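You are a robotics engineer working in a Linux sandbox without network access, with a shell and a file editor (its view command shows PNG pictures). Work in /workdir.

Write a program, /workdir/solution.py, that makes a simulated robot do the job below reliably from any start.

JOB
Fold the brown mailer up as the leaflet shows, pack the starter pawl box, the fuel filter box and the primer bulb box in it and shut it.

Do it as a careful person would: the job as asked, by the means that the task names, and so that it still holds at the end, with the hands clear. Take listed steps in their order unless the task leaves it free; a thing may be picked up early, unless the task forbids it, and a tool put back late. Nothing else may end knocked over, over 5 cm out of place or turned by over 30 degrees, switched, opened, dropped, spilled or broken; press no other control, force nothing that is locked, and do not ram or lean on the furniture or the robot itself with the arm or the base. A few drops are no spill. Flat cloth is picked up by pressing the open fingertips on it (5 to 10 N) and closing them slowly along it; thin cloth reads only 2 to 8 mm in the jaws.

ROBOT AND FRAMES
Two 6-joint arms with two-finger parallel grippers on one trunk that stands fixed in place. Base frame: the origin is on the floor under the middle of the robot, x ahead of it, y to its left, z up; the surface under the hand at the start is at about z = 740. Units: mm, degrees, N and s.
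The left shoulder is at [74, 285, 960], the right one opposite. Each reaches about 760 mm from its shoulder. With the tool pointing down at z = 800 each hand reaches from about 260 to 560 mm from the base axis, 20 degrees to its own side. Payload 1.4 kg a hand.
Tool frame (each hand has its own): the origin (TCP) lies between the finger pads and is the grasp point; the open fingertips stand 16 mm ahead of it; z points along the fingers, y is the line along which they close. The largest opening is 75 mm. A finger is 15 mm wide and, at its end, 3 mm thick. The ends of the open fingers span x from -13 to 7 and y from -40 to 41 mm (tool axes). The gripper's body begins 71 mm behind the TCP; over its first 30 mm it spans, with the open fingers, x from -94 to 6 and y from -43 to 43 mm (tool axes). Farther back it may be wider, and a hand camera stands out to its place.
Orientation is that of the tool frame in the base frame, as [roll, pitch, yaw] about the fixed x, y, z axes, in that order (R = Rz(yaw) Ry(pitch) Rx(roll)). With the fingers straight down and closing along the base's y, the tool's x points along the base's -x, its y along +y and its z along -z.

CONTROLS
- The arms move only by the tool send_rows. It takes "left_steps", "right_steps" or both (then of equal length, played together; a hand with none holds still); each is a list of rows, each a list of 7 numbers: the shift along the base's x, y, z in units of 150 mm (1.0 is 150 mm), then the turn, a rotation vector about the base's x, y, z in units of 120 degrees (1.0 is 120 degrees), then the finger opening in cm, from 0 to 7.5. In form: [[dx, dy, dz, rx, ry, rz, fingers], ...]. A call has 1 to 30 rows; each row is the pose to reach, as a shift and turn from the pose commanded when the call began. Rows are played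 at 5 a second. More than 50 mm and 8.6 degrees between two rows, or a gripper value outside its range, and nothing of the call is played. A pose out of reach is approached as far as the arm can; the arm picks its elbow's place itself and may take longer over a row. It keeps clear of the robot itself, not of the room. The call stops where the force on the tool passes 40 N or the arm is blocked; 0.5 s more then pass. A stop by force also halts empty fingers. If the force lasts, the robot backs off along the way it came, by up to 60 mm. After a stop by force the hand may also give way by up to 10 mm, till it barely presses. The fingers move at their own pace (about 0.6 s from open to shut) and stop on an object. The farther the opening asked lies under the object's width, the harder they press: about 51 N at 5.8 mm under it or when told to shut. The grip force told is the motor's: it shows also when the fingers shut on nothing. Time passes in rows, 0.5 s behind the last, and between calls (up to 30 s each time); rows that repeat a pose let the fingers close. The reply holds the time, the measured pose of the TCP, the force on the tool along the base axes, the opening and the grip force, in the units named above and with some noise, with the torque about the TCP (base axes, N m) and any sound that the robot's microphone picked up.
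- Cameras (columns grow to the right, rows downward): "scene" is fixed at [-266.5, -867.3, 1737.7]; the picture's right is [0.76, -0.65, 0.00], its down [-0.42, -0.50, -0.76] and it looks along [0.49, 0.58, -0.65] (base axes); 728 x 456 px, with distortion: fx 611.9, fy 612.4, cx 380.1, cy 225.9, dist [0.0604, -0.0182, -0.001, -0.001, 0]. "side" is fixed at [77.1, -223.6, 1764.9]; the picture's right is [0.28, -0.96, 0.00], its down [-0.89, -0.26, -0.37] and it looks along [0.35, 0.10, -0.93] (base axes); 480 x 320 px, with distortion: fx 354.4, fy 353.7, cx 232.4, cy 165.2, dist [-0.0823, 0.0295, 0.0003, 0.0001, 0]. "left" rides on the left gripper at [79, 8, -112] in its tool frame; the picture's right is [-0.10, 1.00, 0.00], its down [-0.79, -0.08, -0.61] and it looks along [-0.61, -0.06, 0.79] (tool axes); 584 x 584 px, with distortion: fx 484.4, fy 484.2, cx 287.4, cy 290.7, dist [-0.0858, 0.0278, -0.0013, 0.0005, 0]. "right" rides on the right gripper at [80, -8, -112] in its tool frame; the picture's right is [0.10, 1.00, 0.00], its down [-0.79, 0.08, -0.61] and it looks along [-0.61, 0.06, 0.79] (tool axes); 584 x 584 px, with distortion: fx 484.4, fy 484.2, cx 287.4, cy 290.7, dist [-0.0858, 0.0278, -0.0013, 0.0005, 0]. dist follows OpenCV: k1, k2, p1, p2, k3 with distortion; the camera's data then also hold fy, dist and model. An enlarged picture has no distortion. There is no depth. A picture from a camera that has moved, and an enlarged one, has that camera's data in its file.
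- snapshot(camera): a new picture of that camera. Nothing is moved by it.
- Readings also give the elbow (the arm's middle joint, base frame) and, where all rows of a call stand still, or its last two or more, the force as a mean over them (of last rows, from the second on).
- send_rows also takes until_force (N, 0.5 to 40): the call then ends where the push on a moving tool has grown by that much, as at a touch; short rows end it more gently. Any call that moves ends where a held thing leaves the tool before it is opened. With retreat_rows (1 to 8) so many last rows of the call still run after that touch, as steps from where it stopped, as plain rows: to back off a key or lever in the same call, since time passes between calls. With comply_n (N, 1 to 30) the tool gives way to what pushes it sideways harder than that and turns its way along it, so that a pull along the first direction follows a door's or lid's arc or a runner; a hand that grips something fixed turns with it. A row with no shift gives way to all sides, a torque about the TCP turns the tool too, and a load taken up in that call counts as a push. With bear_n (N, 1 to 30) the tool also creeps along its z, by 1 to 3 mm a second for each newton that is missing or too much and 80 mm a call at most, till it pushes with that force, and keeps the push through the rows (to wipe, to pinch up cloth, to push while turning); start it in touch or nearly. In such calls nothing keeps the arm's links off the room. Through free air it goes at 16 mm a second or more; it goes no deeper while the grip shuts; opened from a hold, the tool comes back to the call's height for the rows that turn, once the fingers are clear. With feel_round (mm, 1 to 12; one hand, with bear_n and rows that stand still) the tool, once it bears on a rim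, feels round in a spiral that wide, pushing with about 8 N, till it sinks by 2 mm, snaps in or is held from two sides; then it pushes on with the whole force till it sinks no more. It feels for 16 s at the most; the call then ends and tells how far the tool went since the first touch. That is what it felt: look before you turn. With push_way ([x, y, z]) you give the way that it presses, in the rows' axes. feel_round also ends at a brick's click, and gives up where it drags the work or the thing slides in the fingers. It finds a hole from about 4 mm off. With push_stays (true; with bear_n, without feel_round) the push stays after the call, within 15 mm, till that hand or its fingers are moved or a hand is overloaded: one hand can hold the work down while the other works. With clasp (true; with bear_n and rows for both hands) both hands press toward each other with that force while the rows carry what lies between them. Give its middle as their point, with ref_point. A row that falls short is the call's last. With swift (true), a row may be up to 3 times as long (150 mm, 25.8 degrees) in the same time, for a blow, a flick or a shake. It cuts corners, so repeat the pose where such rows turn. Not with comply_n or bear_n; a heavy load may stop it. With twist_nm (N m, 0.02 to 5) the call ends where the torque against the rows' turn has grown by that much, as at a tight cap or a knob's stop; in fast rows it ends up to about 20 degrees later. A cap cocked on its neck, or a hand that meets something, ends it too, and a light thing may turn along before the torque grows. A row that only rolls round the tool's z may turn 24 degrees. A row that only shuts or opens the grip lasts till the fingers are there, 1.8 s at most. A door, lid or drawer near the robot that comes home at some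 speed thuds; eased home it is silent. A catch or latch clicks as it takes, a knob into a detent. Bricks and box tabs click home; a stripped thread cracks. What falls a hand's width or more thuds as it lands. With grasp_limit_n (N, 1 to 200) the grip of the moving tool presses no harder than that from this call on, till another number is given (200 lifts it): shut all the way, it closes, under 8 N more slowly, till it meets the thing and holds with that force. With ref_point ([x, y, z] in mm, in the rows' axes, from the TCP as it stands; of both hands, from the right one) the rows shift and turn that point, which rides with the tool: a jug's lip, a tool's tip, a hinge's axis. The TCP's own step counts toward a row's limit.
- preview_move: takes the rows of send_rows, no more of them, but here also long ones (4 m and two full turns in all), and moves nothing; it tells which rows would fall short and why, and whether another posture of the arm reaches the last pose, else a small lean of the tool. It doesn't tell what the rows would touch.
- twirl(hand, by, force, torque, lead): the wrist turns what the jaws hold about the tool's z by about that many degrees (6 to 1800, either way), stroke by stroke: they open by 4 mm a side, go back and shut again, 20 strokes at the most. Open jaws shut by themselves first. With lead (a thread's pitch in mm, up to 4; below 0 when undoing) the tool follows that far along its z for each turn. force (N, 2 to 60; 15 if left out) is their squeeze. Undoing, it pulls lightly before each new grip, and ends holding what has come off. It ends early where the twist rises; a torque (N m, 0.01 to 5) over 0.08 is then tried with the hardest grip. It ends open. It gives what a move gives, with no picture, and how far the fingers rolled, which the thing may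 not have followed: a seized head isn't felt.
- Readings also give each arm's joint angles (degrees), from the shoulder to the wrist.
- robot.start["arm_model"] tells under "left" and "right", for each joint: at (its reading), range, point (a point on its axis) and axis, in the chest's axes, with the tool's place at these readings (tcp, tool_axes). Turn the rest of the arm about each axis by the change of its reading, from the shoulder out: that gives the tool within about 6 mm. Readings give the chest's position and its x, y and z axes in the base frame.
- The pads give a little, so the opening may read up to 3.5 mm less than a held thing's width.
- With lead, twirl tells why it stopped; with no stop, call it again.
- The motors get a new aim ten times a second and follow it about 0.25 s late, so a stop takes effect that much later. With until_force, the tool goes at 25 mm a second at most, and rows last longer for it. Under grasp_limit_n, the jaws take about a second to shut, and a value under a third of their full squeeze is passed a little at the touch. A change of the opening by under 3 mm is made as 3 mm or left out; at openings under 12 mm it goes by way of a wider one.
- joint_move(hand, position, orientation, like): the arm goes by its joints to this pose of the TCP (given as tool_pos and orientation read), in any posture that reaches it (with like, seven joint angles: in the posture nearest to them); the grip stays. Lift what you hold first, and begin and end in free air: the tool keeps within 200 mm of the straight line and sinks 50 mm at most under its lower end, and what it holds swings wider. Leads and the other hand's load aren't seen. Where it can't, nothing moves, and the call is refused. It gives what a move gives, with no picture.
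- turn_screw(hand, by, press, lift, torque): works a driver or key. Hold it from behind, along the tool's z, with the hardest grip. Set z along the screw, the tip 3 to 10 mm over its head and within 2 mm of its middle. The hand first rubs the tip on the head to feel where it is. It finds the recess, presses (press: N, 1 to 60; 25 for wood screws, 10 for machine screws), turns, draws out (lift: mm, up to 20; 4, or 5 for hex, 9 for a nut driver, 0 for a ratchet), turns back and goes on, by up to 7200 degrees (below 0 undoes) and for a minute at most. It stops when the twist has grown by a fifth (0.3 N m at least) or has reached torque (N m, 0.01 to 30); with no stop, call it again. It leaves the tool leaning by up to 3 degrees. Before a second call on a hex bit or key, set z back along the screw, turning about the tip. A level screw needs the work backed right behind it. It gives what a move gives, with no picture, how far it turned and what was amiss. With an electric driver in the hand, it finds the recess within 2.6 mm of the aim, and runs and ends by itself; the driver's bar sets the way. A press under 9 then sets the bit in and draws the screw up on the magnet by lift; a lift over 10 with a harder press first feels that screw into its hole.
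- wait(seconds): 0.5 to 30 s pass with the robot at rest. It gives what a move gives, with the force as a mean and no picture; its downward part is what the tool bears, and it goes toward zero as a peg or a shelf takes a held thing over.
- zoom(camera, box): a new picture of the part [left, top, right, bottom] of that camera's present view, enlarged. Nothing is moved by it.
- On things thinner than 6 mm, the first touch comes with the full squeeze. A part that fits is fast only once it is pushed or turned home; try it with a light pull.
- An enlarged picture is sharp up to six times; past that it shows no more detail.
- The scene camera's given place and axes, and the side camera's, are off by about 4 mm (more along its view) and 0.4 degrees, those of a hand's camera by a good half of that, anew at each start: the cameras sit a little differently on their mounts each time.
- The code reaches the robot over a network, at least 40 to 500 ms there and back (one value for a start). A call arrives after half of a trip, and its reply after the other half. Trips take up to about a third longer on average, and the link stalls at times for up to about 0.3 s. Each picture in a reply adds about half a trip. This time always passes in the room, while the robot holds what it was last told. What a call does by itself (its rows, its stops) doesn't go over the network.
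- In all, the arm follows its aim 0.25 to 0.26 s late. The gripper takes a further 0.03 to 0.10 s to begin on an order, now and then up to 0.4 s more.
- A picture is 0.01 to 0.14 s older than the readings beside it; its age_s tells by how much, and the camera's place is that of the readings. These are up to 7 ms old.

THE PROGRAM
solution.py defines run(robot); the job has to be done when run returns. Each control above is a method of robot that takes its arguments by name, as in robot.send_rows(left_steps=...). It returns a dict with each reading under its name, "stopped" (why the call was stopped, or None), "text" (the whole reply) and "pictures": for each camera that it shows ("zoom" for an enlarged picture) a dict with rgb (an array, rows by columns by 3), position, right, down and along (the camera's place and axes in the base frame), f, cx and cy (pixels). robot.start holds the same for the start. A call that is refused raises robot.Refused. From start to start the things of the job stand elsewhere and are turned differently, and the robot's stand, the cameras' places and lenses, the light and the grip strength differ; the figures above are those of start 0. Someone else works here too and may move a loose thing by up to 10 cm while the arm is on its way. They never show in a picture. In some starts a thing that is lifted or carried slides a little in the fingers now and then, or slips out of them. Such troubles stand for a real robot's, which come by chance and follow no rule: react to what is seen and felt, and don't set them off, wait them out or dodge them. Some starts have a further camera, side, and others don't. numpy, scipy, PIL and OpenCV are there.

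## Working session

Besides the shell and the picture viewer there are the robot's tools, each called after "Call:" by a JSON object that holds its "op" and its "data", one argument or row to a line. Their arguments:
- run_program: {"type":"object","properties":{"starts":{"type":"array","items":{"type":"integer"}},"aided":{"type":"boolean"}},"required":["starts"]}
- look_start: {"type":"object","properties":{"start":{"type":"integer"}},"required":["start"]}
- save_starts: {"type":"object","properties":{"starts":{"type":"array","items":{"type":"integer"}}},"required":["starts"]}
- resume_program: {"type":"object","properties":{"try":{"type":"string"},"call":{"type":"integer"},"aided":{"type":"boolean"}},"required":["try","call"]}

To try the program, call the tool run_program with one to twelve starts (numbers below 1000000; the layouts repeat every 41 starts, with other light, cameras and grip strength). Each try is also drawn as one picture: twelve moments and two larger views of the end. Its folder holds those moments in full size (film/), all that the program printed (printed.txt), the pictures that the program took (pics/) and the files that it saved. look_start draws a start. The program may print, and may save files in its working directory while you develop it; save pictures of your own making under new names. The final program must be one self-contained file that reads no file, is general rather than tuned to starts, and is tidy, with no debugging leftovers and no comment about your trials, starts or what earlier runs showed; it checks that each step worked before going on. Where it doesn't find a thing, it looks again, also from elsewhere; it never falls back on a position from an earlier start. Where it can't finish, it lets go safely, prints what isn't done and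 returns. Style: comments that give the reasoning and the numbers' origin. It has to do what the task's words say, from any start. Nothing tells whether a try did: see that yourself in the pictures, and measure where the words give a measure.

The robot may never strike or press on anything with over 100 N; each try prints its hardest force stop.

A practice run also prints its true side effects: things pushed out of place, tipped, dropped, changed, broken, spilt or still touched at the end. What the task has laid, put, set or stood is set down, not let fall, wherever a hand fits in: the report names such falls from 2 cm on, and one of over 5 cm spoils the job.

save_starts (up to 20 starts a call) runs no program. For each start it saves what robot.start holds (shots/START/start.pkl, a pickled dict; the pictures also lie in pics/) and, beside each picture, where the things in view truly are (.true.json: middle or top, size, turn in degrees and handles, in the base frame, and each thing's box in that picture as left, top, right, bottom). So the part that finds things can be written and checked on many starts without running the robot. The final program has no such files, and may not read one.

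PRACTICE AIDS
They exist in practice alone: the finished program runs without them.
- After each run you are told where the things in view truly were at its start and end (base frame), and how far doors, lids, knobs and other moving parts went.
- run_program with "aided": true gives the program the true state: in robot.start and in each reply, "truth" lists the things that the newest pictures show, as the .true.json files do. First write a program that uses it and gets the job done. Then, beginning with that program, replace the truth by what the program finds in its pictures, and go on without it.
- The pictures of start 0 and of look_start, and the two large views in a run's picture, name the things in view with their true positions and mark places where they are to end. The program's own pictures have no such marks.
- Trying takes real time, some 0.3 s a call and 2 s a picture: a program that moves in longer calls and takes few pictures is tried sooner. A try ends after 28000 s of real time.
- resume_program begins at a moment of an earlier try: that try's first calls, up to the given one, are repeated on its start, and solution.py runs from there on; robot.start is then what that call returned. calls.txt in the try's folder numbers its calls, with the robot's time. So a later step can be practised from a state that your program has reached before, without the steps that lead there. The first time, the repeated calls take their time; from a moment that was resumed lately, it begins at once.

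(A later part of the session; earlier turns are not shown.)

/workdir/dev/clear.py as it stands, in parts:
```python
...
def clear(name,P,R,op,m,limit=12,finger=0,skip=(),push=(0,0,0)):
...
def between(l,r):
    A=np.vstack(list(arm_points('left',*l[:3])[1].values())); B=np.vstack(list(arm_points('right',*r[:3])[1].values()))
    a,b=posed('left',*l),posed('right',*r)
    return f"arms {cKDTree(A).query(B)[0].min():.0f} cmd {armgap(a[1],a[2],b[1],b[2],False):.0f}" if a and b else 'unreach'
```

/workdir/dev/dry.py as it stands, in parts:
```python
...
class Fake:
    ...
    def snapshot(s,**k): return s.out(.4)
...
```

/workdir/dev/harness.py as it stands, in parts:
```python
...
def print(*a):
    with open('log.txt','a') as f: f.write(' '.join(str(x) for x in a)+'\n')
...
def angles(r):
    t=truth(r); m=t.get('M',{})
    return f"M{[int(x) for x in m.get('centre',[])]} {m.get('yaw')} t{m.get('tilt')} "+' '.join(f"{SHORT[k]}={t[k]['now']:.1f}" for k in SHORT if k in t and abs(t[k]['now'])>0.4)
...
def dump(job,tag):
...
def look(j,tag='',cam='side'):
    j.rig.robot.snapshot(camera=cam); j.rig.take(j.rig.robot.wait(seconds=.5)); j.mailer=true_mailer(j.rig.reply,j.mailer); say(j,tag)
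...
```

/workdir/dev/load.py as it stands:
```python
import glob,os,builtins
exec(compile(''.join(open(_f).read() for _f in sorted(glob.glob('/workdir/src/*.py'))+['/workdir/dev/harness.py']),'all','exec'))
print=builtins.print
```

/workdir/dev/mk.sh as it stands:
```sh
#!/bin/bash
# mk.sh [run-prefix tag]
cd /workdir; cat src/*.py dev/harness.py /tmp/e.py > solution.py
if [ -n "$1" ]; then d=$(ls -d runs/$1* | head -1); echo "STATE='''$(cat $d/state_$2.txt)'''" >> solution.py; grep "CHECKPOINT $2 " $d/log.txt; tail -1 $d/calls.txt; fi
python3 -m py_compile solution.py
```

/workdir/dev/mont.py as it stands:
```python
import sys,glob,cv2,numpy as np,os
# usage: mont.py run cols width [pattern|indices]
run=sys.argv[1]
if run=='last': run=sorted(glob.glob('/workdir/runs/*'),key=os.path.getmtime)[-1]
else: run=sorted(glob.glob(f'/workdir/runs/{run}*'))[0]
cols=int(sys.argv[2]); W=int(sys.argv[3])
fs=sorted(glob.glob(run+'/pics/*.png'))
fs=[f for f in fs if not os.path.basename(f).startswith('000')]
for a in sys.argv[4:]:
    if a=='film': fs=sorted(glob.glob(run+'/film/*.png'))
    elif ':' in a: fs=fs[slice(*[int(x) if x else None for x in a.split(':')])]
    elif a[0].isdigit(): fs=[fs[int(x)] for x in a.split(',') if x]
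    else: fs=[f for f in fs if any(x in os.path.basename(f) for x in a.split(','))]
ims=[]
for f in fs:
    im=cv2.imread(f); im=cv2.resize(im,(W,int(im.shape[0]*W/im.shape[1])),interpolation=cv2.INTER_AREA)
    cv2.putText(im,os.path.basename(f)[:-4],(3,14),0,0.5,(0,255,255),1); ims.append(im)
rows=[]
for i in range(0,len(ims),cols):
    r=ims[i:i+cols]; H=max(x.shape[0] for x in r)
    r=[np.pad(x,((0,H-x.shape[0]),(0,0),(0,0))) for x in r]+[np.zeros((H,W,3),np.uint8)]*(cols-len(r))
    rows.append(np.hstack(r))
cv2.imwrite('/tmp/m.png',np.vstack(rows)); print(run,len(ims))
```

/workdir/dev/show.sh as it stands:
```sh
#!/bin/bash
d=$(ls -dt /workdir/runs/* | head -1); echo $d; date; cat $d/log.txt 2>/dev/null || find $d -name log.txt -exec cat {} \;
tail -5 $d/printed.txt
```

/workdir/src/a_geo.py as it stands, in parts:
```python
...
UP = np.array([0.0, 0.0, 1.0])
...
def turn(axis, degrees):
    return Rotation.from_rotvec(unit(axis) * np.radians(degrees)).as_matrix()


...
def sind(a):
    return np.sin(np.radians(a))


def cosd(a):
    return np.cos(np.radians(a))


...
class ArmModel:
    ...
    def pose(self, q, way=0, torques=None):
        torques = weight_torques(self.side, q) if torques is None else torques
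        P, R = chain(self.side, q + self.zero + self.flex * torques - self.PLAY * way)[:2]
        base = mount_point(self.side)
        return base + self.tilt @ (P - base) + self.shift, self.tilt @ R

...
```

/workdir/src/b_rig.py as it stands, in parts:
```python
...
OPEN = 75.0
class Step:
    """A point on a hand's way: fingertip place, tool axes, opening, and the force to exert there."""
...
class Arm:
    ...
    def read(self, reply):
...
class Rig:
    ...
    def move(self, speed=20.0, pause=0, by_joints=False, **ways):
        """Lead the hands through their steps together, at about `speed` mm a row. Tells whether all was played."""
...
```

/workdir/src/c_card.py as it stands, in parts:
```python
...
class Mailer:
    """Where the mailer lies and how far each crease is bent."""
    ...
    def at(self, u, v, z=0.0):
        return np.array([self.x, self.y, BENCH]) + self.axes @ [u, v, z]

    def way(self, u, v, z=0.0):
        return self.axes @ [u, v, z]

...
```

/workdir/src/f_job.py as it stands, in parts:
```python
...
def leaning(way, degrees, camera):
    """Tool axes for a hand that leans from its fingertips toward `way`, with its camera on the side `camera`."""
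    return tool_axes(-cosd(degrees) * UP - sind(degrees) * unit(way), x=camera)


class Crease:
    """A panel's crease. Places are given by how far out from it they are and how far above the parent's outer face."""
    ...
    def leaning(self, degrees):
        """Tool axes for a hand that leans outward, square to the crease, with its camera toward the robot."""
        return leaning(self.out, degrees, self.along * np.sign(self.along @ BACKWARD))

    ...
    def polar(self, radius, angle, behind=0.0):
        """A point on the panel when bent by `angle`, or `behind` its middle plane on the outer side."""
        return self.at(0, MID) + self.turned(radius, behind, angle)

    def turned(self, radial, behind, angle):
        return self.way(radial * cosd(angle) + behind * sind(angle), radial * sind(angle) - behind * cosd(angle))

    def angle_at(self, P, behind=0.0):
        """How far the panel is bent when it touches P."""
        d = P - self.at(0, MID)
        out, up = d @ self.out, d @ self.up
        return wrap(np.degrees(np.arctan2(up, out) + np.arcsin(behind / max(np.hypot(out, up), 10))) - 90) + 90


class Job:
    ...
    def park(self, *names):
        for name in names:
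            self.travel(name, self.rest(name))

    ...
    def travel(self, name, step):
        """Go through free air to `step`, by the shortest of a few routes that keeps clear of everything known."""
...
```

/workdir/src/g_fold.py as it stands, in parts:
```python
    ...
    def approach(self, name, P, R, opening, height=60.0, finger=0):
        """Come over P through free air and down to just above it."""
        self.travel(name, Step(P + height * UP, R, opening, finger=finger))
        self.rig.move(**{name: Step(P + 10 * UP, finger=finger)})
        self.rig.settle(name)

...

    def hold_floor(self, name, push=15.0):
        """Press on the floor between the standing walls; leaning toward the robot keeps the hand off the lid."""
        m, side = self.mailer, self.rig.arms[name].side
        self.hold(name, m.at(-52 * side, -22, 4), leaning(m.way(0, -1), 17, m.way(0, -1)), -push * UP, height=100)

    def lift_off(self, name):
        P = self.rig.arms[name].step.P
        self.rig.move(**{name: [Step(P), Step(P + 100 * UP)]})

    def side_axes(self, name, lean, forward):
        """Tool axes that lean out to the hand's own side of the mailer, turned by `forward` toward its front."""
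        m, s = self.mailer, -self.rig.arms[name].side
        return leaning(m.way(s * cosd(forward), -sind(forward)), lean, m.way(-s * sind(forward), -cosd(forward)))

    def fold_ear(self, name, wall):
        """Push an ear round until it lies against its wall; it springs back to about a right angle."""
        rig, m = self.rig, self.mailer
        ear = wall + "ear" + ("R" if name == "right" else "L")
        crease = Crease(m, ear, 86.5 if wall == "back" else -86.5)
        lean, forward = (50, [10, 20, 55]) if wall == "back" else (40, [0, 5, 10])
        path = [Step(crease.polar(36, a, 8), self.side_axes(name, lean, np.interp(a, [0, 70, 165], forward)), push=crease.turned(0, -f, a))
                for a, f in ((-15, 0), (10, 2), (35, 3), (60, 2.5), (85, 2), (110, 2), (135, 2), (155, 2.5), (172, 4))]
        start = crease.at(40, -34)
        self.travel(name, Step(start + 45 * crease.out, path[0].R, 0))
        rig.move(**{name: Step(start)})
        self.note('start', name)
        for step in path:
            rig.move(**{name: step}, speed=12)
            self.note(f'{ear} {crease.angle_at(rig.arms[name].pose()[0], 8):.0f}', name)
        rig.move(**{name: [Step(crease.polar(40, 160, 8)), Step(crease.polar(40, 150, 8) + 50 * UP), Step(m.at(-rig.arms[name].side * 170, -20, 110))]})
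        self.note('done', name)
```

```bash
cd /workdir && dev/show.sh; python3 dev/mont.py last 5 330 right -9:
```

```text
/workdir/runs/051_start2
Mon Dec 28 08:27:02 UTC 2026
back r [192.1  -1.3 123.9] miss [-0.2 -1.3 -0.9] F[ 0.5 -0.4  0.2] o70 M[408, 5, 741] -88.0 t0 F=83.5 B=75.7 RO=43.7 RT=1.3 RI=1.4 RFe=92.3 LFe=-4.6 LBe=-0.6 Rw=1.5
behind r [194.3 -11.5  54. ] miss [-0.4 -2.2 -1.6] F[-0.   0.3 -0. ] o30 M[408, 5, 741] -88.0 t0 F=83.5 B=75.7 RO=43.7 RT=1.3 RI=1.4 RFe=92.3 RBe=79.4 LFe=-4.6 LBe=-0.6
up r [109.4 -11.7  98.3] miss [-0.9 -2.4 -0.4] F[-0.9  0.2 -0.5] o30 M[408, 5, 741] -88.0 t0 F=83.5 B=74.1 RO=87.2 RT=3.4 RI=2.7 RFe=92.3 RBe=88.6 LFe=-4.6 LBe=-0.6 Rw=1.5
roll 110 r [ 93.8 -11.5  98.2] miss [-3.8 -3.   0.8] F[-1.8  0.1 -1.5] o40 M[408, 5, 741] -88.0 t0 F=83.4 B=74.1 RO=90.8 RT=11.3 RI=9.6 RFe=94.3 RBe=91.6 LFe=-4.6 LBe=-0.6 Rw=1.5
roll 130 r [ 78.8 -12.7  89.8] miss [-3.7 -4.1  0.3] F[-1.9  0.3 -2.3] o40 M[408, 5, 741] -88.0 t0 F=83.3 B=74.1 RO=91.5 RT=25.6 RI=13.6 RFe=101.8 RBe=94.4 LFe=-4.6 LBe=-0.6 Rw=1.5
roll 150 r [ 75.8 -13.7  70.8] miss [-4.7 -6.5  0.2] F[-0.9  0.8 -3.4] o59 M[408, 5, 741] -88.0 t0 F=83.2 B=74.1 RO=91.5 RT=46.6 RI=13.5 RFe=102.1 RBe=97.3 LFe=-4.6 LBe=-0.6 Rw=1.5
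roll 180 r [ 75.4 -15.3  50.6] miss [-1.4 -6.8 -1.6] F[ 0.   0.7 -3.4] o59 M[408, 5, 741] -88.0 t0 F=83.2 B=74.3 RO=90.3 RT=63.0 RI=34.2 RFe=92.3 RBe=98.4 LFe=-4.6 LBe=-0.6
roll 205 r [ 81.1 -16.3  42.9] miss [ 2.8 -5.8 -0.1] F[ 0.7  0.7 -3.9] o50 M[408, 5, 741] -88.0 t0 F=83.2 B=74.2 RO=89.8 RT=53.6 RI=70.9 RFe=92.3 RBe=94.0 LFe=-4.6 LBe=-0.6
travel left 0.0 1 [ 21.3 124.4]
roll 230 r [ 86.2 -14.8  36.5] miss [ 3.  -3.   2.5] F[ 1.6  0.1 -2.3] o38 M[408, -1, 741] -87.0 t0 F=83.2 B=74.5 L=-1.9 T=-1.3 RO=88.4 RT=48.5 RI=90.6 RFe=92.1 RBe=89.0 LFe=-4.6 Rw=1.4
roll 255 r [ 90.1 -14.9  35.2] miss [-0.8 -2.9  7. ] F[ 1.7  1.  -2.8] o26 M[408, 0, 741] -87.0 t0 F=83.2 B=74.8 L=-1.9 T=-1.3 RO=89.3 RT=43.2 RI=108.8 RFe=91.2 RBe=89.3 LFe=-4.6 Rw=1.4
pinched r [ 91.6 -14.2  35.2] miss [-3.2 -2.2  7.2] F[-0.2  0.7 -1. ] o22 M[408, 1, 741] -87.0 t0 F=83.2 B=75.6 L=-1.9 T=-1.3 RO=89.6 RT=41.9 RI=114.7 RFe=90.6 RBe=89.4 LFe=-4.6 Rw=1.4
released r [ 90.2 -11.5  35.5] miss [-4.6  0.5  7.5] F[ 0.1  0.2 -0.2] o40 M[409, -5, 741] -86.0 t0 F=83.2 B=76.1 L=-1.9 T=-1.3 RO=88.3 RT=41.1 RI=97.8 RFe=90.5 RBe=89.0 LFe=-4.6 Rw=1.4
travel right 0.0 1 [ 39.8 122.4]
end M[405, 9, 741] -89.0 t0 RO=51.5 RT=31.4 RI=63.7 RFe=90.5 LFe=-4.6 LBe=-0.6 Rw=1.4
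CHECKPOINT sideR clock 483.9 calls 29
/workdir/runs/051_start2 9
```

View /tmp/m.png

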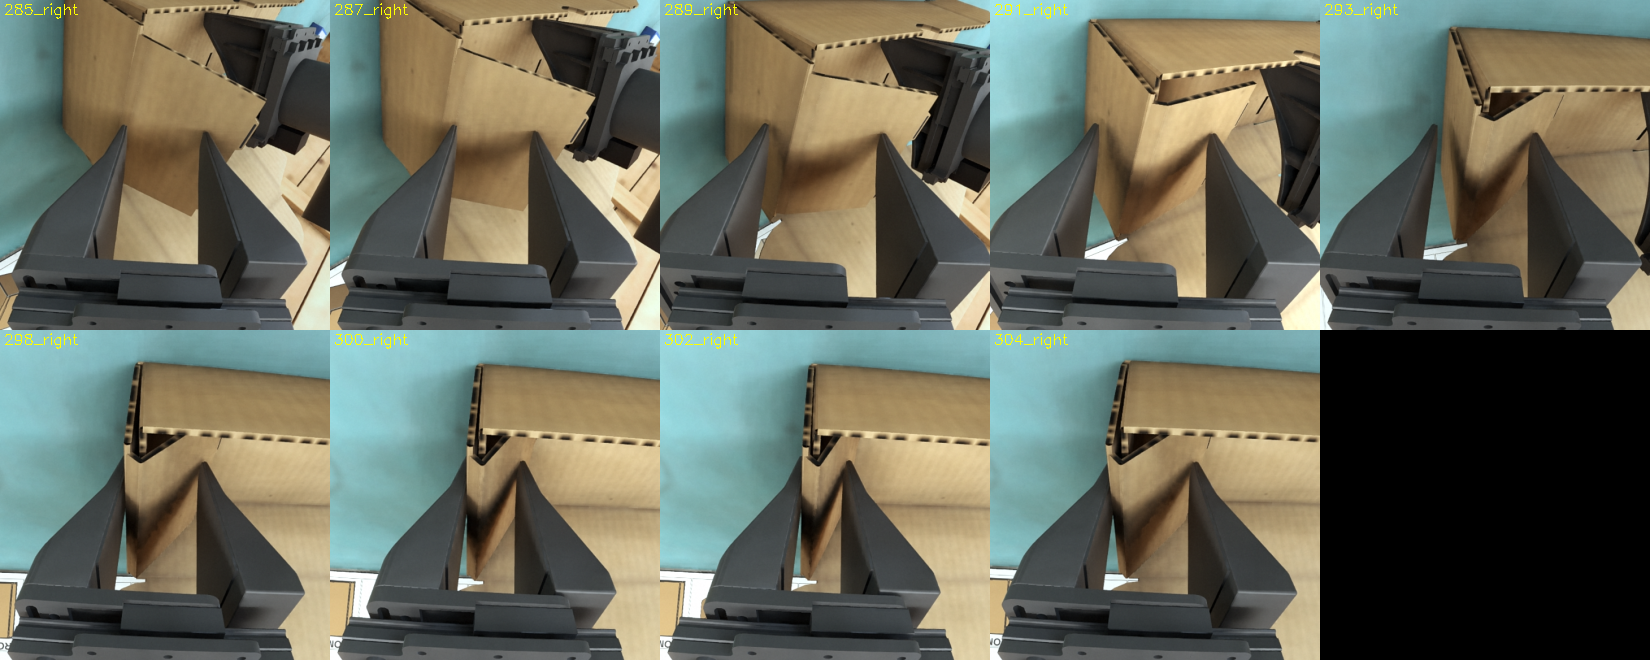

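```bash
cd /workdir && cp /tmp/e.py dev/e_roll.py && cat > /tmp/c.py <<'EOF'
exec(open('/workdir/dev/clear.py').read())
m=Mailer(405,0,-90,dict(front=83,back=92,lid=-2,frontearR=88,backearR=88,frontearL=88,backearL=88))
def work(psi,lean,r,aside,pitch):
    c=Crease(m,'outerR',aside); m.angles.update(outerR=90,topR=min(90,psi-90),innerR=max(0,psi-180))
    t=min(180,psi); H=np.array([7*cosd(t),64.4+7*sind(t)]); tip=H+r*np.array([cosd(psi),sind(psi)])+2*np.array([sind(psi),-cosd(psi)])
    op=min(75,(3-tip[0])/cosd(lean)) if psi>140 else 40
    R=turn(m.way(1,0),pitch)@c.leaning(lean); f=-np.sign(R[:,1]@c.out); P=c.at(*tip)-f*op/2*R[:,1]
    return P,R,op
ear=(m.at(-95,27,22),leaning(m.way(0,-1),48,m.way(0,-1)),3,-10*UP)
print('ear',clear('left',*ear[:3],m,push=ear[3],skip=('backearL',)))
for B in (57,78):
    m.angles['back']=B; print(B,clear('left',m.at(-96,36,32),ear[1],40,m))
m.angles['back']=92
for aside,pitch in ((-15,28),(-22,22)):
  for a in ((90,45,42),(120,45,42),(150,42,40),(180,30,40),(205,15,40),(230,3,40),(270,0,36)):
    W=work(*a,aside,pitch); print(aside,a,clear('right',*W,m,skip=('innerR','outerR','topR')),between(ear,W))
m=Mailer(405,0,-90,dict(front=90,back=78,lid=-2,frontearR=88,backearR=88,frontearL=88,backearL=88))
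wall=(m.at(-65,-56.5,32),leaning(m.way(-1,0),15,m.way(-1,0)),3,-12*UP)
print('wall',clear('left',*wall[:3],m,push=wall[3],skip=('front',)), clear('left',m.at(-65,-64,32),wall[1],50,m))
for a in ((90,45,42),(150,42,40),(180,30,40),(230,3,40),(270,0,36)):
    W=work(*a,-15,25); print(a,between(wall,W),clear('left',*wall[:3],m,skip=('front',)))
EOF
python3 /tmp/c.py
```

```text
ear m41/38 b54 lid:9(f- x-96 z-64..-64) frontearL:0(f+ x6 z-42..-62) wingL:9(f+ x-96 z-64..-64)
57 m42/42 b100 
78 m42/42 b100 
-15 (90, 45, 42) m41/41 b102  arms 150 cmd 154
-15 (120, 45, 42) m41/41 b100 wingR:11(f- x-74 z-58..-58) arms 125 cmd 131
-15 (150, 42, 40) m41/41 b97 backearR:9(f- x-1 z0..-0) frontearR:8(f- x7 z0..-2) wingR:1(f- x-81 z-60..-60) arms 108 cmd 117
-15 (180, 30, 40) m41/41 b86 lid:9(f+ x-96 z-64..-64) backearR:3(f- x-6 z-0..-0) frontearR:3(f- x7 z-0..-0) wingR:0(f- x-93 z-62..-74) arms 103 cmd 107
-15 (205, 15, 40) m46/46 b75 backearR:7(f- x-8 z-0..-4) frontearR:3(f- x3 z0..-2) wingR:3(f- x-96 z-64..-64) arms 88 cmd 97
-15 (230, 3, 40) m51/51 b69 backearR:11(f- x-12 z-6..-10) frontearR:3(f- x-2 z0..-12) wingR:12(f- x-96 z-64..-64) arms 46 cmd 82
-15 (270, 0, 36) m51/51 b68 backearR:11(f- x-16 z-10..-14) frontearR:3(f- x-3 z0..-36) arms 46 cmd 82
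-22 (90, 45, 42) m44/44 b102  arms 150 cmd 154
-22 (120, 45, 42) m44/44 b100 wingR:8(f- x-81 z-60..-60) arms 125 cmd 130
-22 (150, 42, 40) m44/44 b95 lid:9(f+ x-96 z-64..-64) tuck:9(f+ x-96 z-64..-64) frontearR:3(f- x5 z0..-0) wingR:1(rack x-91 z-74..-74) arms 108 cmd 116
-22 (180, 30, 40) m45/45 b86 lid:7(f+ x-96 z-64..-66) backearR:9(f- x-8 z0..-4) frontearR:3(f- x3 z0..-0) wingR:0(f- x-93 z-62..-74) arms 102 cmd 106
-22 (205, 15, 40) m50/50 b79 lid:9(f+ x-96 z-64..-64) frontearR:3(f- x-1 z0..-2) wingR:2(f- x-96 z-64..-64) arms 91 cmd 96
-22 (230, 3, 40) m56/56 b74 lid:10(f+ x-96 z-64..-64) tuck:7(j5 x-138 z-155..-159) frontearR:3(f- x-5 z0..-16) wingR:9(f- x-96 z-64..-64) arms 51 cmd 86
-22 (270, 0, 36) m56/56 b72 lid:10(f+ x-96 z-64..-64) tuck:5(j5 x-139 z-158..-158) frontearR:3(f- x-7 z-0..-32) wingR:10(f+ x-96 z-64..-64) arms 52 cmd 86
wall m59/58 b96  m60/60 b107 
(90, 45, 42) arms 88 cmd 119 m59/59 b115 
(150, 42, 40) arms 55 cmd 81 m59/59 b115 
(180, 30, 40) arms 47 cmd 63 m59/59 b115 
(230, 3, 40) arms 4 cmd 37 m59/59 b115 
(270, 0, 36) arms 5 cmd 36 m59/59 b115 
```

```bash
cd /workdir && python3 - <<'EOF'
import re
s=open('src/g_fold.py').read()
i=s.index('    def hold_floor(')
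s=s[:i]+'''    def lift_off(self, name):
        P = self.rig.arms[name].step.P
        self.rig.move(**{name: [Step(P), Step(P + 100 * UP)]})

    def pinch(self, name, start, P, R, opening, push, squeeze):
        """Come astride a standing panel at `start`, shut the fingers on it, lead it to P and press there."""
        rig = self.rig
        self.travel(name, Step(start + 55 * UP, R, opening))
        rig.move(**{name: Step(start)})
        rig.move(**{name: Step(opening=0)}, grasp_limit_n=squeeze, pause=3)
        self.note('pinched', name)
        rig.move(**{name: [Step(P), Step(P, push=push)]}, speed=14)
        self.note('holding', name)

    def let_go(self, name, opening=30):
        P = self.rig.arms[name].step.P
        self.rig.move(**{name: [Step(P), Step(opening=opening), Step(), Step(P + 70 * UP)]})

    def hold_wall(self, name):
        """Hold the mailer by its front wall, near the hand's own end; that also stands the wall upright."""
        m, s = self.mailer, -self.rig.arms[name].side
        P = m.at(s * 65, -56.5, 32)
        self.pinch(name, P + m.way(0, -4), P, leaning(m.way(s, 0), 15, m.way(s, 0)), 50, -12 * UP, 40)
        m.angles["front"] = 90

    def hold_ear(self, name):
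        """Hold the mailer by a back ear, pressed onto the floor: so the back wall stands upright."""
        m, s = self.mailer, -self.rig.arms[name].side
        self.pinch(name, m.at(s * 95, 36, 32), m.at(s * 95, 28, 24), leaning(m.way(0, -1), 48, m.way(0, -1)), 40, m.way(0, -1, -12), 15)
        m.angles["back"] = 91

    def side_axes(self, name, lean, forward):
        """Tool axes that lean out to the hand's own side of the mailer, turned by `forward` toward its front."""
        m, s = self.mailer, -self.rig.arms[name].side
        return leaning(m.way(s * cosd(forward), -sind(forward)), lean, m.way(-s * sind(forward), -cosd(forward)))

    def fold_ear(self, name, wall):
        """Push an ear round until it nearly lies against its wall; it springs back to about a right angle."""
        rig, m = self.rig, self.mailer
        ear = wall + "ear" + ("R" if name == "right" else "L")
        crease = Crease(m, ear, 73 if wall == "back" else -84)
        lean, forward = (50, [10, 20, 55]) if wall == "back" else (40, [0, 5, 10])
        path = [Step(crease.polar(38, a, 8), self.side_axes(name, lean, np.interp(a, [0, 70, 165], forward)), push=crease.turned(0, -f, a))
                for a, f in ((-15, 0), (10, 2), (35, 3), (60, 2.5), (85, 2), (110, 1.6), (135, 1.6), (158, 1.8))]
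        start = crease.at(40, -28) + 6 * UP
        self.travel(name, Step(start + 45 * crease.out + 15 * UP, path[0].R, 0))
        rig.move(**{name: Step(start)})
        self.note('start', name)
        for step in path:
            rig.move(**{name: step}, speed=12)
            self.note(f'{ear} {crease.angle_at(rig.arms[name].pose()[0], 8):.0f}', name)
        rig.move(**{name: [Step(crease.polar(40, 140, 8)), Step(crease.polar(40, 130, 8) + 55 * UP), Step(m.at(-rig.arms[name].side * 170, -20, 110))]})
        m.angles[ear] = 86
        self.note('done', name)

    def scoop(self, name, crease, radius, squeeze, lift):
        """Lift a flat flap by friction on its cut edge, and lean the finger until it slips underneath."""
        rig, arm = self.rig, self.rig.arms[name]
        R = crease.leaning(4)
        outer = np.sign(R[:, 1] @ crease.out)
        self.approach(name, crease.at(radius + 12, 0), R, 70, 40, outer)
        rig.move(**{name: [Step(crease.at(radius + 12, 0), push=-3 * UP, finger=outer),
                           Step(crease.at(radius, 0), push=crease.way(-squeeze, -4), finger=outer)]}, speed=8, pause=1)
        self.note('edge', name)
        for angle, lean, depth, share in ((5, 4, 0, 1), (10, 8, 1, 1), (15, 20, 4, .9), (20, 35, 12, .6), (26, 50, 22, .3)):
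            rig.move(**{name: Step(crease.polar(radius - depth, angle, 1), crease.leaning(lean), finger=outer,
                                   push=crease.turned(-squeeze * share, -lift * min(1, .17 + angle / 15), angle))}, speed=14)
            self.note(f'scoop {angle}', name)
        return outer

    def raise_side(self, name):
        rig, tag = self.rig, "R" if name == "right" else "L"
        crease = Crease(self.mailer, "outer" + tag)
        outer = self.scoop(name, crease, 130.4, 6, 2)
        rig.move(**{name: [Step(crease.polar(104, a, 1), crease.leaning(52), push=crease.turned(0, -1.5, a), finger=outer) for a in (40, 55, 70, 85)]}, speed=20)
        self.note('up', name)
        rig.move(**{name: [Step(crease.polar(r, a, 1), finger=outer) for r, a in ((105, 65), (115, 42), (160, 36))]}, speed=25)
        self.mailer.angles["outer" + tag] = 44
        self.note('back', name)

    def roll_side(self, name):
        rig, tag = self.rig, "R" if name == "right" else "L"
        crease = Crease(self.mailer, "outer" + tag, -24)

        def axes(lean):
            return crease.leaning(lean) @ turn([0, 1, 0], -22)

        inner = -np.sign(axes(0)[:, 1] @ crease.out)
        self.travel(name, Step(crease.polar(155, 28, 1), axes(48), 30, finger=inner))
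        rig.move(**{name: [Step(crease.polar(108, a, 2), push=crease.turned(0, -f, a), finger=inner) for a, f in ((36, 0), (55, 1), (72, 1), (90, 1))]})
        self.note('up', name)
        for angle, lean, radius, force in ((110, 45, 42, 2.5), (130, 45, 42, 3), (150, 42, 40, 3), (180, 30, 40, 3), (205, 15, 40, 3), (230, 3, 40, 3), (255, 0, 38, 2)):
            strip = min(180, angle)
            tip = crease.polar(63, 90) + crease.turned(7, 0, strip) + crease.turned(radius, 2, angle)
            opening = min(OPEN, (3 - (tip - crease.origin) @ crease.out) / cosd(lean)) if angle > 140 else 40
            rig.move(**{name: Step(tip, axes(lean), opening, crease.turned(0, -force, angle), inner)}, speed=12)
            self.note(f'roll {angle}', name)
        rig.move(**{name: Step(crease.at(-3.5, 28), opening=0)}, grasp_limit_n=40, pause=4)
        self.note('pinched', name)
        rig.move(**{name: Step(opening=30)}, pause=2)
        self.note('released', name)
        rig.move(**{name: Step(crease.at(-3.5, 28) + 80 * UP)})
        self.mailer.angles.update({"outer" + tag: 90, "top" + tag: 90, "inner" + tag: 90})
'''
open('src/g_fold.py','w').write(s)
EOF
cat > /tmp/e.py <<'EOF'
def experiment(robot,j,g,m):
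    j.hold_wall('right'); j.fold_ear('left','back'); j.fold_ear('left','front'); j.park('left')
    j.let_go('right'); j.park('right'); m.angles['front']=83; robot.snapshot(camera='side')
    j.hold_wall('left'); j.fold_ear('right','back'); j.fold_ear('right','front'); dump(j,'ears')
    j.raise_side('right'); j.let_go('left');  m.angles['front']=83
    robot.snapshot(camera='side'); dump(j,'raised')
    j.hold_ear('left'); robot.snapshot(camera='left')
    j.roll_side('right'); robot.snapshot(camera='right')
    j.park('right'); j.let_go('left'); j.park('left'); look(j,'end')
    dump(j,'sideR')
EOF
dev/mk.sh 047 A; python3 dev/dry.py 047; cat > /tmp/c.py <<'EOF'
exec(open('/workdir/dev/clear.py').read())
m=Mailer(405,0,-90,dict(front=83,back=92,lid=-2,frontearR=88,backearR=88,frontearL=88,backearL=88))
def work(psi,lean,r,aside,pitch):
    c=Crease(m,'outerR',aside); m.angles.update(outerR=90,topR=min(90,psi-90),innerR=max(0,psi-180))
    t=min(180,psi); H=np.array([7*cosd(t),64.4+7*sind(t)]); tip=H+r*np.array([cosd(psi),sind(psi)])+2*np.array([sind(psi),-cosd(psi)])
    op=min(75,(3-tip[0])/cosd(lean)) if psi>140 else 40
    R=c.leaning(lean)@turn([0,1,0],-pitch); f=-np.sign(R[:,1]@c.out); P=c.at(*tip)-f*op/2*R[:,1]
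    return P,R,op
for a in ((90,45,42),(120,45,42),(150,42,40),(180,30,40),(205,15,40),(230,3,40),(270,0,36)):
    W=work(*a,-24,22); print(a,(W[1][:,2]@m.axes).round(2),clear('right',*W,m,skip=('innerR','outerR','topR')))
EOF
python3 /tmp/c.py
```

```text
CHECKPOINT A clock 348.3 calls 24
210 401.2 s zoom
travel right 0.0 1 [125.9  40.6]
travel left 0.0 1 [124.4  -0.8]
travel left 0.0 1 [73.7 36.9]
travel left 0.0 1 [ 64.4 124.4]
travel right 0.0 1 [ 51.9 122.4]
travel left 0.0 1 [124.4  38.4]
travel right 0.0 1 [122.4  -1. ]
travel right 0.0 1 [73.6 36.9]
CHECKPOINT ears clock 498.7999999999995 calls 57
travel right 0.0 2 [64.6  6.1]
CHECKPOINT raised clock 522.7999999999995 calls 73
travel left 0.0 1 [39.7 28.1]
travel right -0.0 1 [36.9 26.3]
travel right -1.7 2 [ 20.7 122.4]
travel left 0.0 2 [ 16.  124.4]
end M[408, 4, 741] -88.0 t0 F=66.3 B=57.2 L=-3.1 RFe=92.3 RBe=79.3 LFe=-4.6 LBe=-0.6
CHECKPOINT sideR clock 564.1999999999997 calls 96

calls 96 time 163
(90, 45, 42) [-0.7  0.4 -0.7] m35/35 b82 
(120, 45, 42) [-0.7  0.4 -0.7] m35/35 b79 
(150, 42, 40) [-0.6  0.4 -0.7] m35/35 b73 frontearR:2(f- x7 z-0..-0)
(180, 30, 40) [-0.5  0.4 -0.8] m40/40 b71 lid:12(f+ x-96 z-64..-64) frontearR:3(f- x5 z0..-0) wingR:12(f+ x-96 z-64..-64)
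(205, 15, 40) [-0.2  0.4 -0.9] m48/48 b72 lid:12(f+ x-96 z-64..-64) frontearR:3(f- x4 z0..-2) wingR:12(f- x-96 z-64..-64)
(230, 3, 40) [-0.1  0.4 -0.9] m55/55 b71 lid:12(f+ x-96 z-64..-64) tuck:9(j5 x-137 z-155..-159) frontearR:4(f- x-3 z0..-14) wingR:12(f- x-96 z-64..-64)
(270, 0, 36) [ 0.   0.4 -0.9] m55/55 b70 lid:12(f+ x-96 z-64..-64) tuck:8(j5 x-140 z-158..-164) frontearR:3(f- x-8 z-0..-32) wingR:12(f+ x-96 z-64..-64)
```

Call:
{"op": "resume_program", "data": {
  "try": "047_start2",
  "call": 179,
  "aided": true
}}

```text
start 2: the program ran to its end; ended at 531 s after 94 calls; force stops 0; side effects: none; picture: runs/052_start2/film.png
truly, at the start (base frame, mm): brown mailer middle [376.0, -56.0, 741.0], turned 164.0 degrees; starter pawl box middle [261.0, 216.0, 751.0], turned 105.0 degrees; brown mailer inside top [375.0, -60.0, 743.0], turned 164.0 degrees; fuel filter box middle [390.0, 234.0, 752.0], turned -103.0 degrees; primer bulb box middle [212.0, -384.0, 750.0], turned -133.0 degrees; brown mailer right front ear middle [285.0, 60.0, 741.0], turned to -0.0 degrees (shut 90.0, open 0.0); brown mailer back wall middle [352.0, -141.0, 741.0], turned to -0.0 degrees (shut 90.0, open 0.0); brown mailer lid middle [328.0, -224.0, 741.0], turned to -0.0 degrees (shut 90.0, open 0.0); brown mailer right back ear middle [237.0, -106.0, 741.0], turned to 0.0 degrees (shut 90.0, open 0.0); brown mailer right lid wing middle [222.0, -194.0, 741.0], turned to 0.0 degrees (shut 90.0, open 0.0); brown mailer front wall middle [400.0, 28.0, 741.0], turned to 0.0 degrees (shut 90.0, open 0.0); brown mailer right outer wall middle [251.0, -20.0, 741.0], turned to -0.0 degrees (shut 90.0, open 0.0); brown mailer tuck flap middle [305.0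, -303.0, 741.0], turned to -0.0 degrees (shut 90.0, open 0.0); brown mailer right wall top middle [217.0, -11.0, 741.0], turned to 0.0 degrees (shut 90.0, open 0.0); brown mailer right inner wall middle [185.0, -1.0, 741.0], turned to 0.0 degrees (shut 90.0, open 0.0); brown mailer left lid wing middle [434.0, -255.0, 741.0], turned to 0.0 degrees (shut 90.0, open 0.0)
truly, at the end (base frame, mm): brown mailer middle [408.0, 8.0, 742.0], turned -86.0 degrees; starter pawl box middle [308.0, 466.0, 751.0], turned 105.0 degrees; brown mailer inside top [412.0, 8.0, 743.0], turned -86.0 degrees; fuel filter box middle [418.0, 472.0, 752.0], turned -103.0 degrees; primer bulb box middle [212.0, -384.0, 750.0], turned -133.0 degrees; brown mailer left inner wall middle [394.0, 206.0, 742.0], turned to 0.2 degrees (shut 90.0, open 0.0); brown mailer left wall top middle [396.0, 172.0, 742.0], turned to 0.2 degrees (shut 90.0, open 0.0); brown mailer right inner wall middle [416.0, -108.0, 814.0], turned to 72.1 degrees (shut 90.0, open 0.0); brown mailer left outer wall middle [399.0, 137.0, 742.0], turned to -0.0 degrees (shut 90.0, open 0.0); brown mailer left front ear middle [366.0, 101.0, 774.0], turned to 86.6 degrees (shut 90.0, open 0.0); brown mailer left lid wing middle [490.0, 124.0, 855.0], turned to -0.0 degrees (shut 90.0, open 0.0); brown mailer right front ear middle [380.0, -93.0, 774.0], turned to 82.7 degrees (shut 90.0, open 0.0); brown mailer right outer wall middle [416.0, -111.0, 766.0], turned to 50.0 degrees (shut 90.0, open 0.0); brown mailer left back ear middle [441.0, 110.0, 777.0], turned to 78.8 degrees (shut 90.0, open 0.0); brown mailer right lid wing middle [506.0, -96.0, 855.0], turned to -1.5 degrees (shut 90.0, open 0.0); brown mailer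 right back ear middle [455.0, -89.0, 777.0], turned to 78.1 degrees (shut 90.0, open 0.0)
truly, parts that move: brown mailer right front ear turns from 90 (shut) to 0 (open) degrees: -0 at the start, -7.6 to 160.4 on the way, 82.7 at the end; brown mailer back wall turns from 90 (shut) to 0 (open) degrees: -0 at the start, -0 to 92.4 on the way, 75 at the end; brown mailer lid turns from 90 (shut) to 0 (open) degrees: -0 at the start, -3.6 to -0 on the way, -3.2 at the end; brown mailer right back ear turns from 90 (shut) to 0 (open) degrees: 0 at the start, -0.7 to 152.3 on the way, 78.1 at the end; brown mailer right lid wing turns from 90 (shut) to 0 (open) degrees: 0 at the start, -4.8 to 1.1 on the way, -1.5 at the end; brown mailer front wall turns from 90 (shut) to 0 (open) degrees: 0 at the start, 0 to 91.4 on the way, 84.3 at the end; brown mailer right outer wall turns from 90 (shut) to 0 (open) degrees: -0 at the start, -0 to 90.5 on the way, 50 at the end; brown mailer tuck flap turns from 90 (shut) to 0 (open) degrees: -0 at the start, -1.4 to -0 on the way, -1.3 at the end
```

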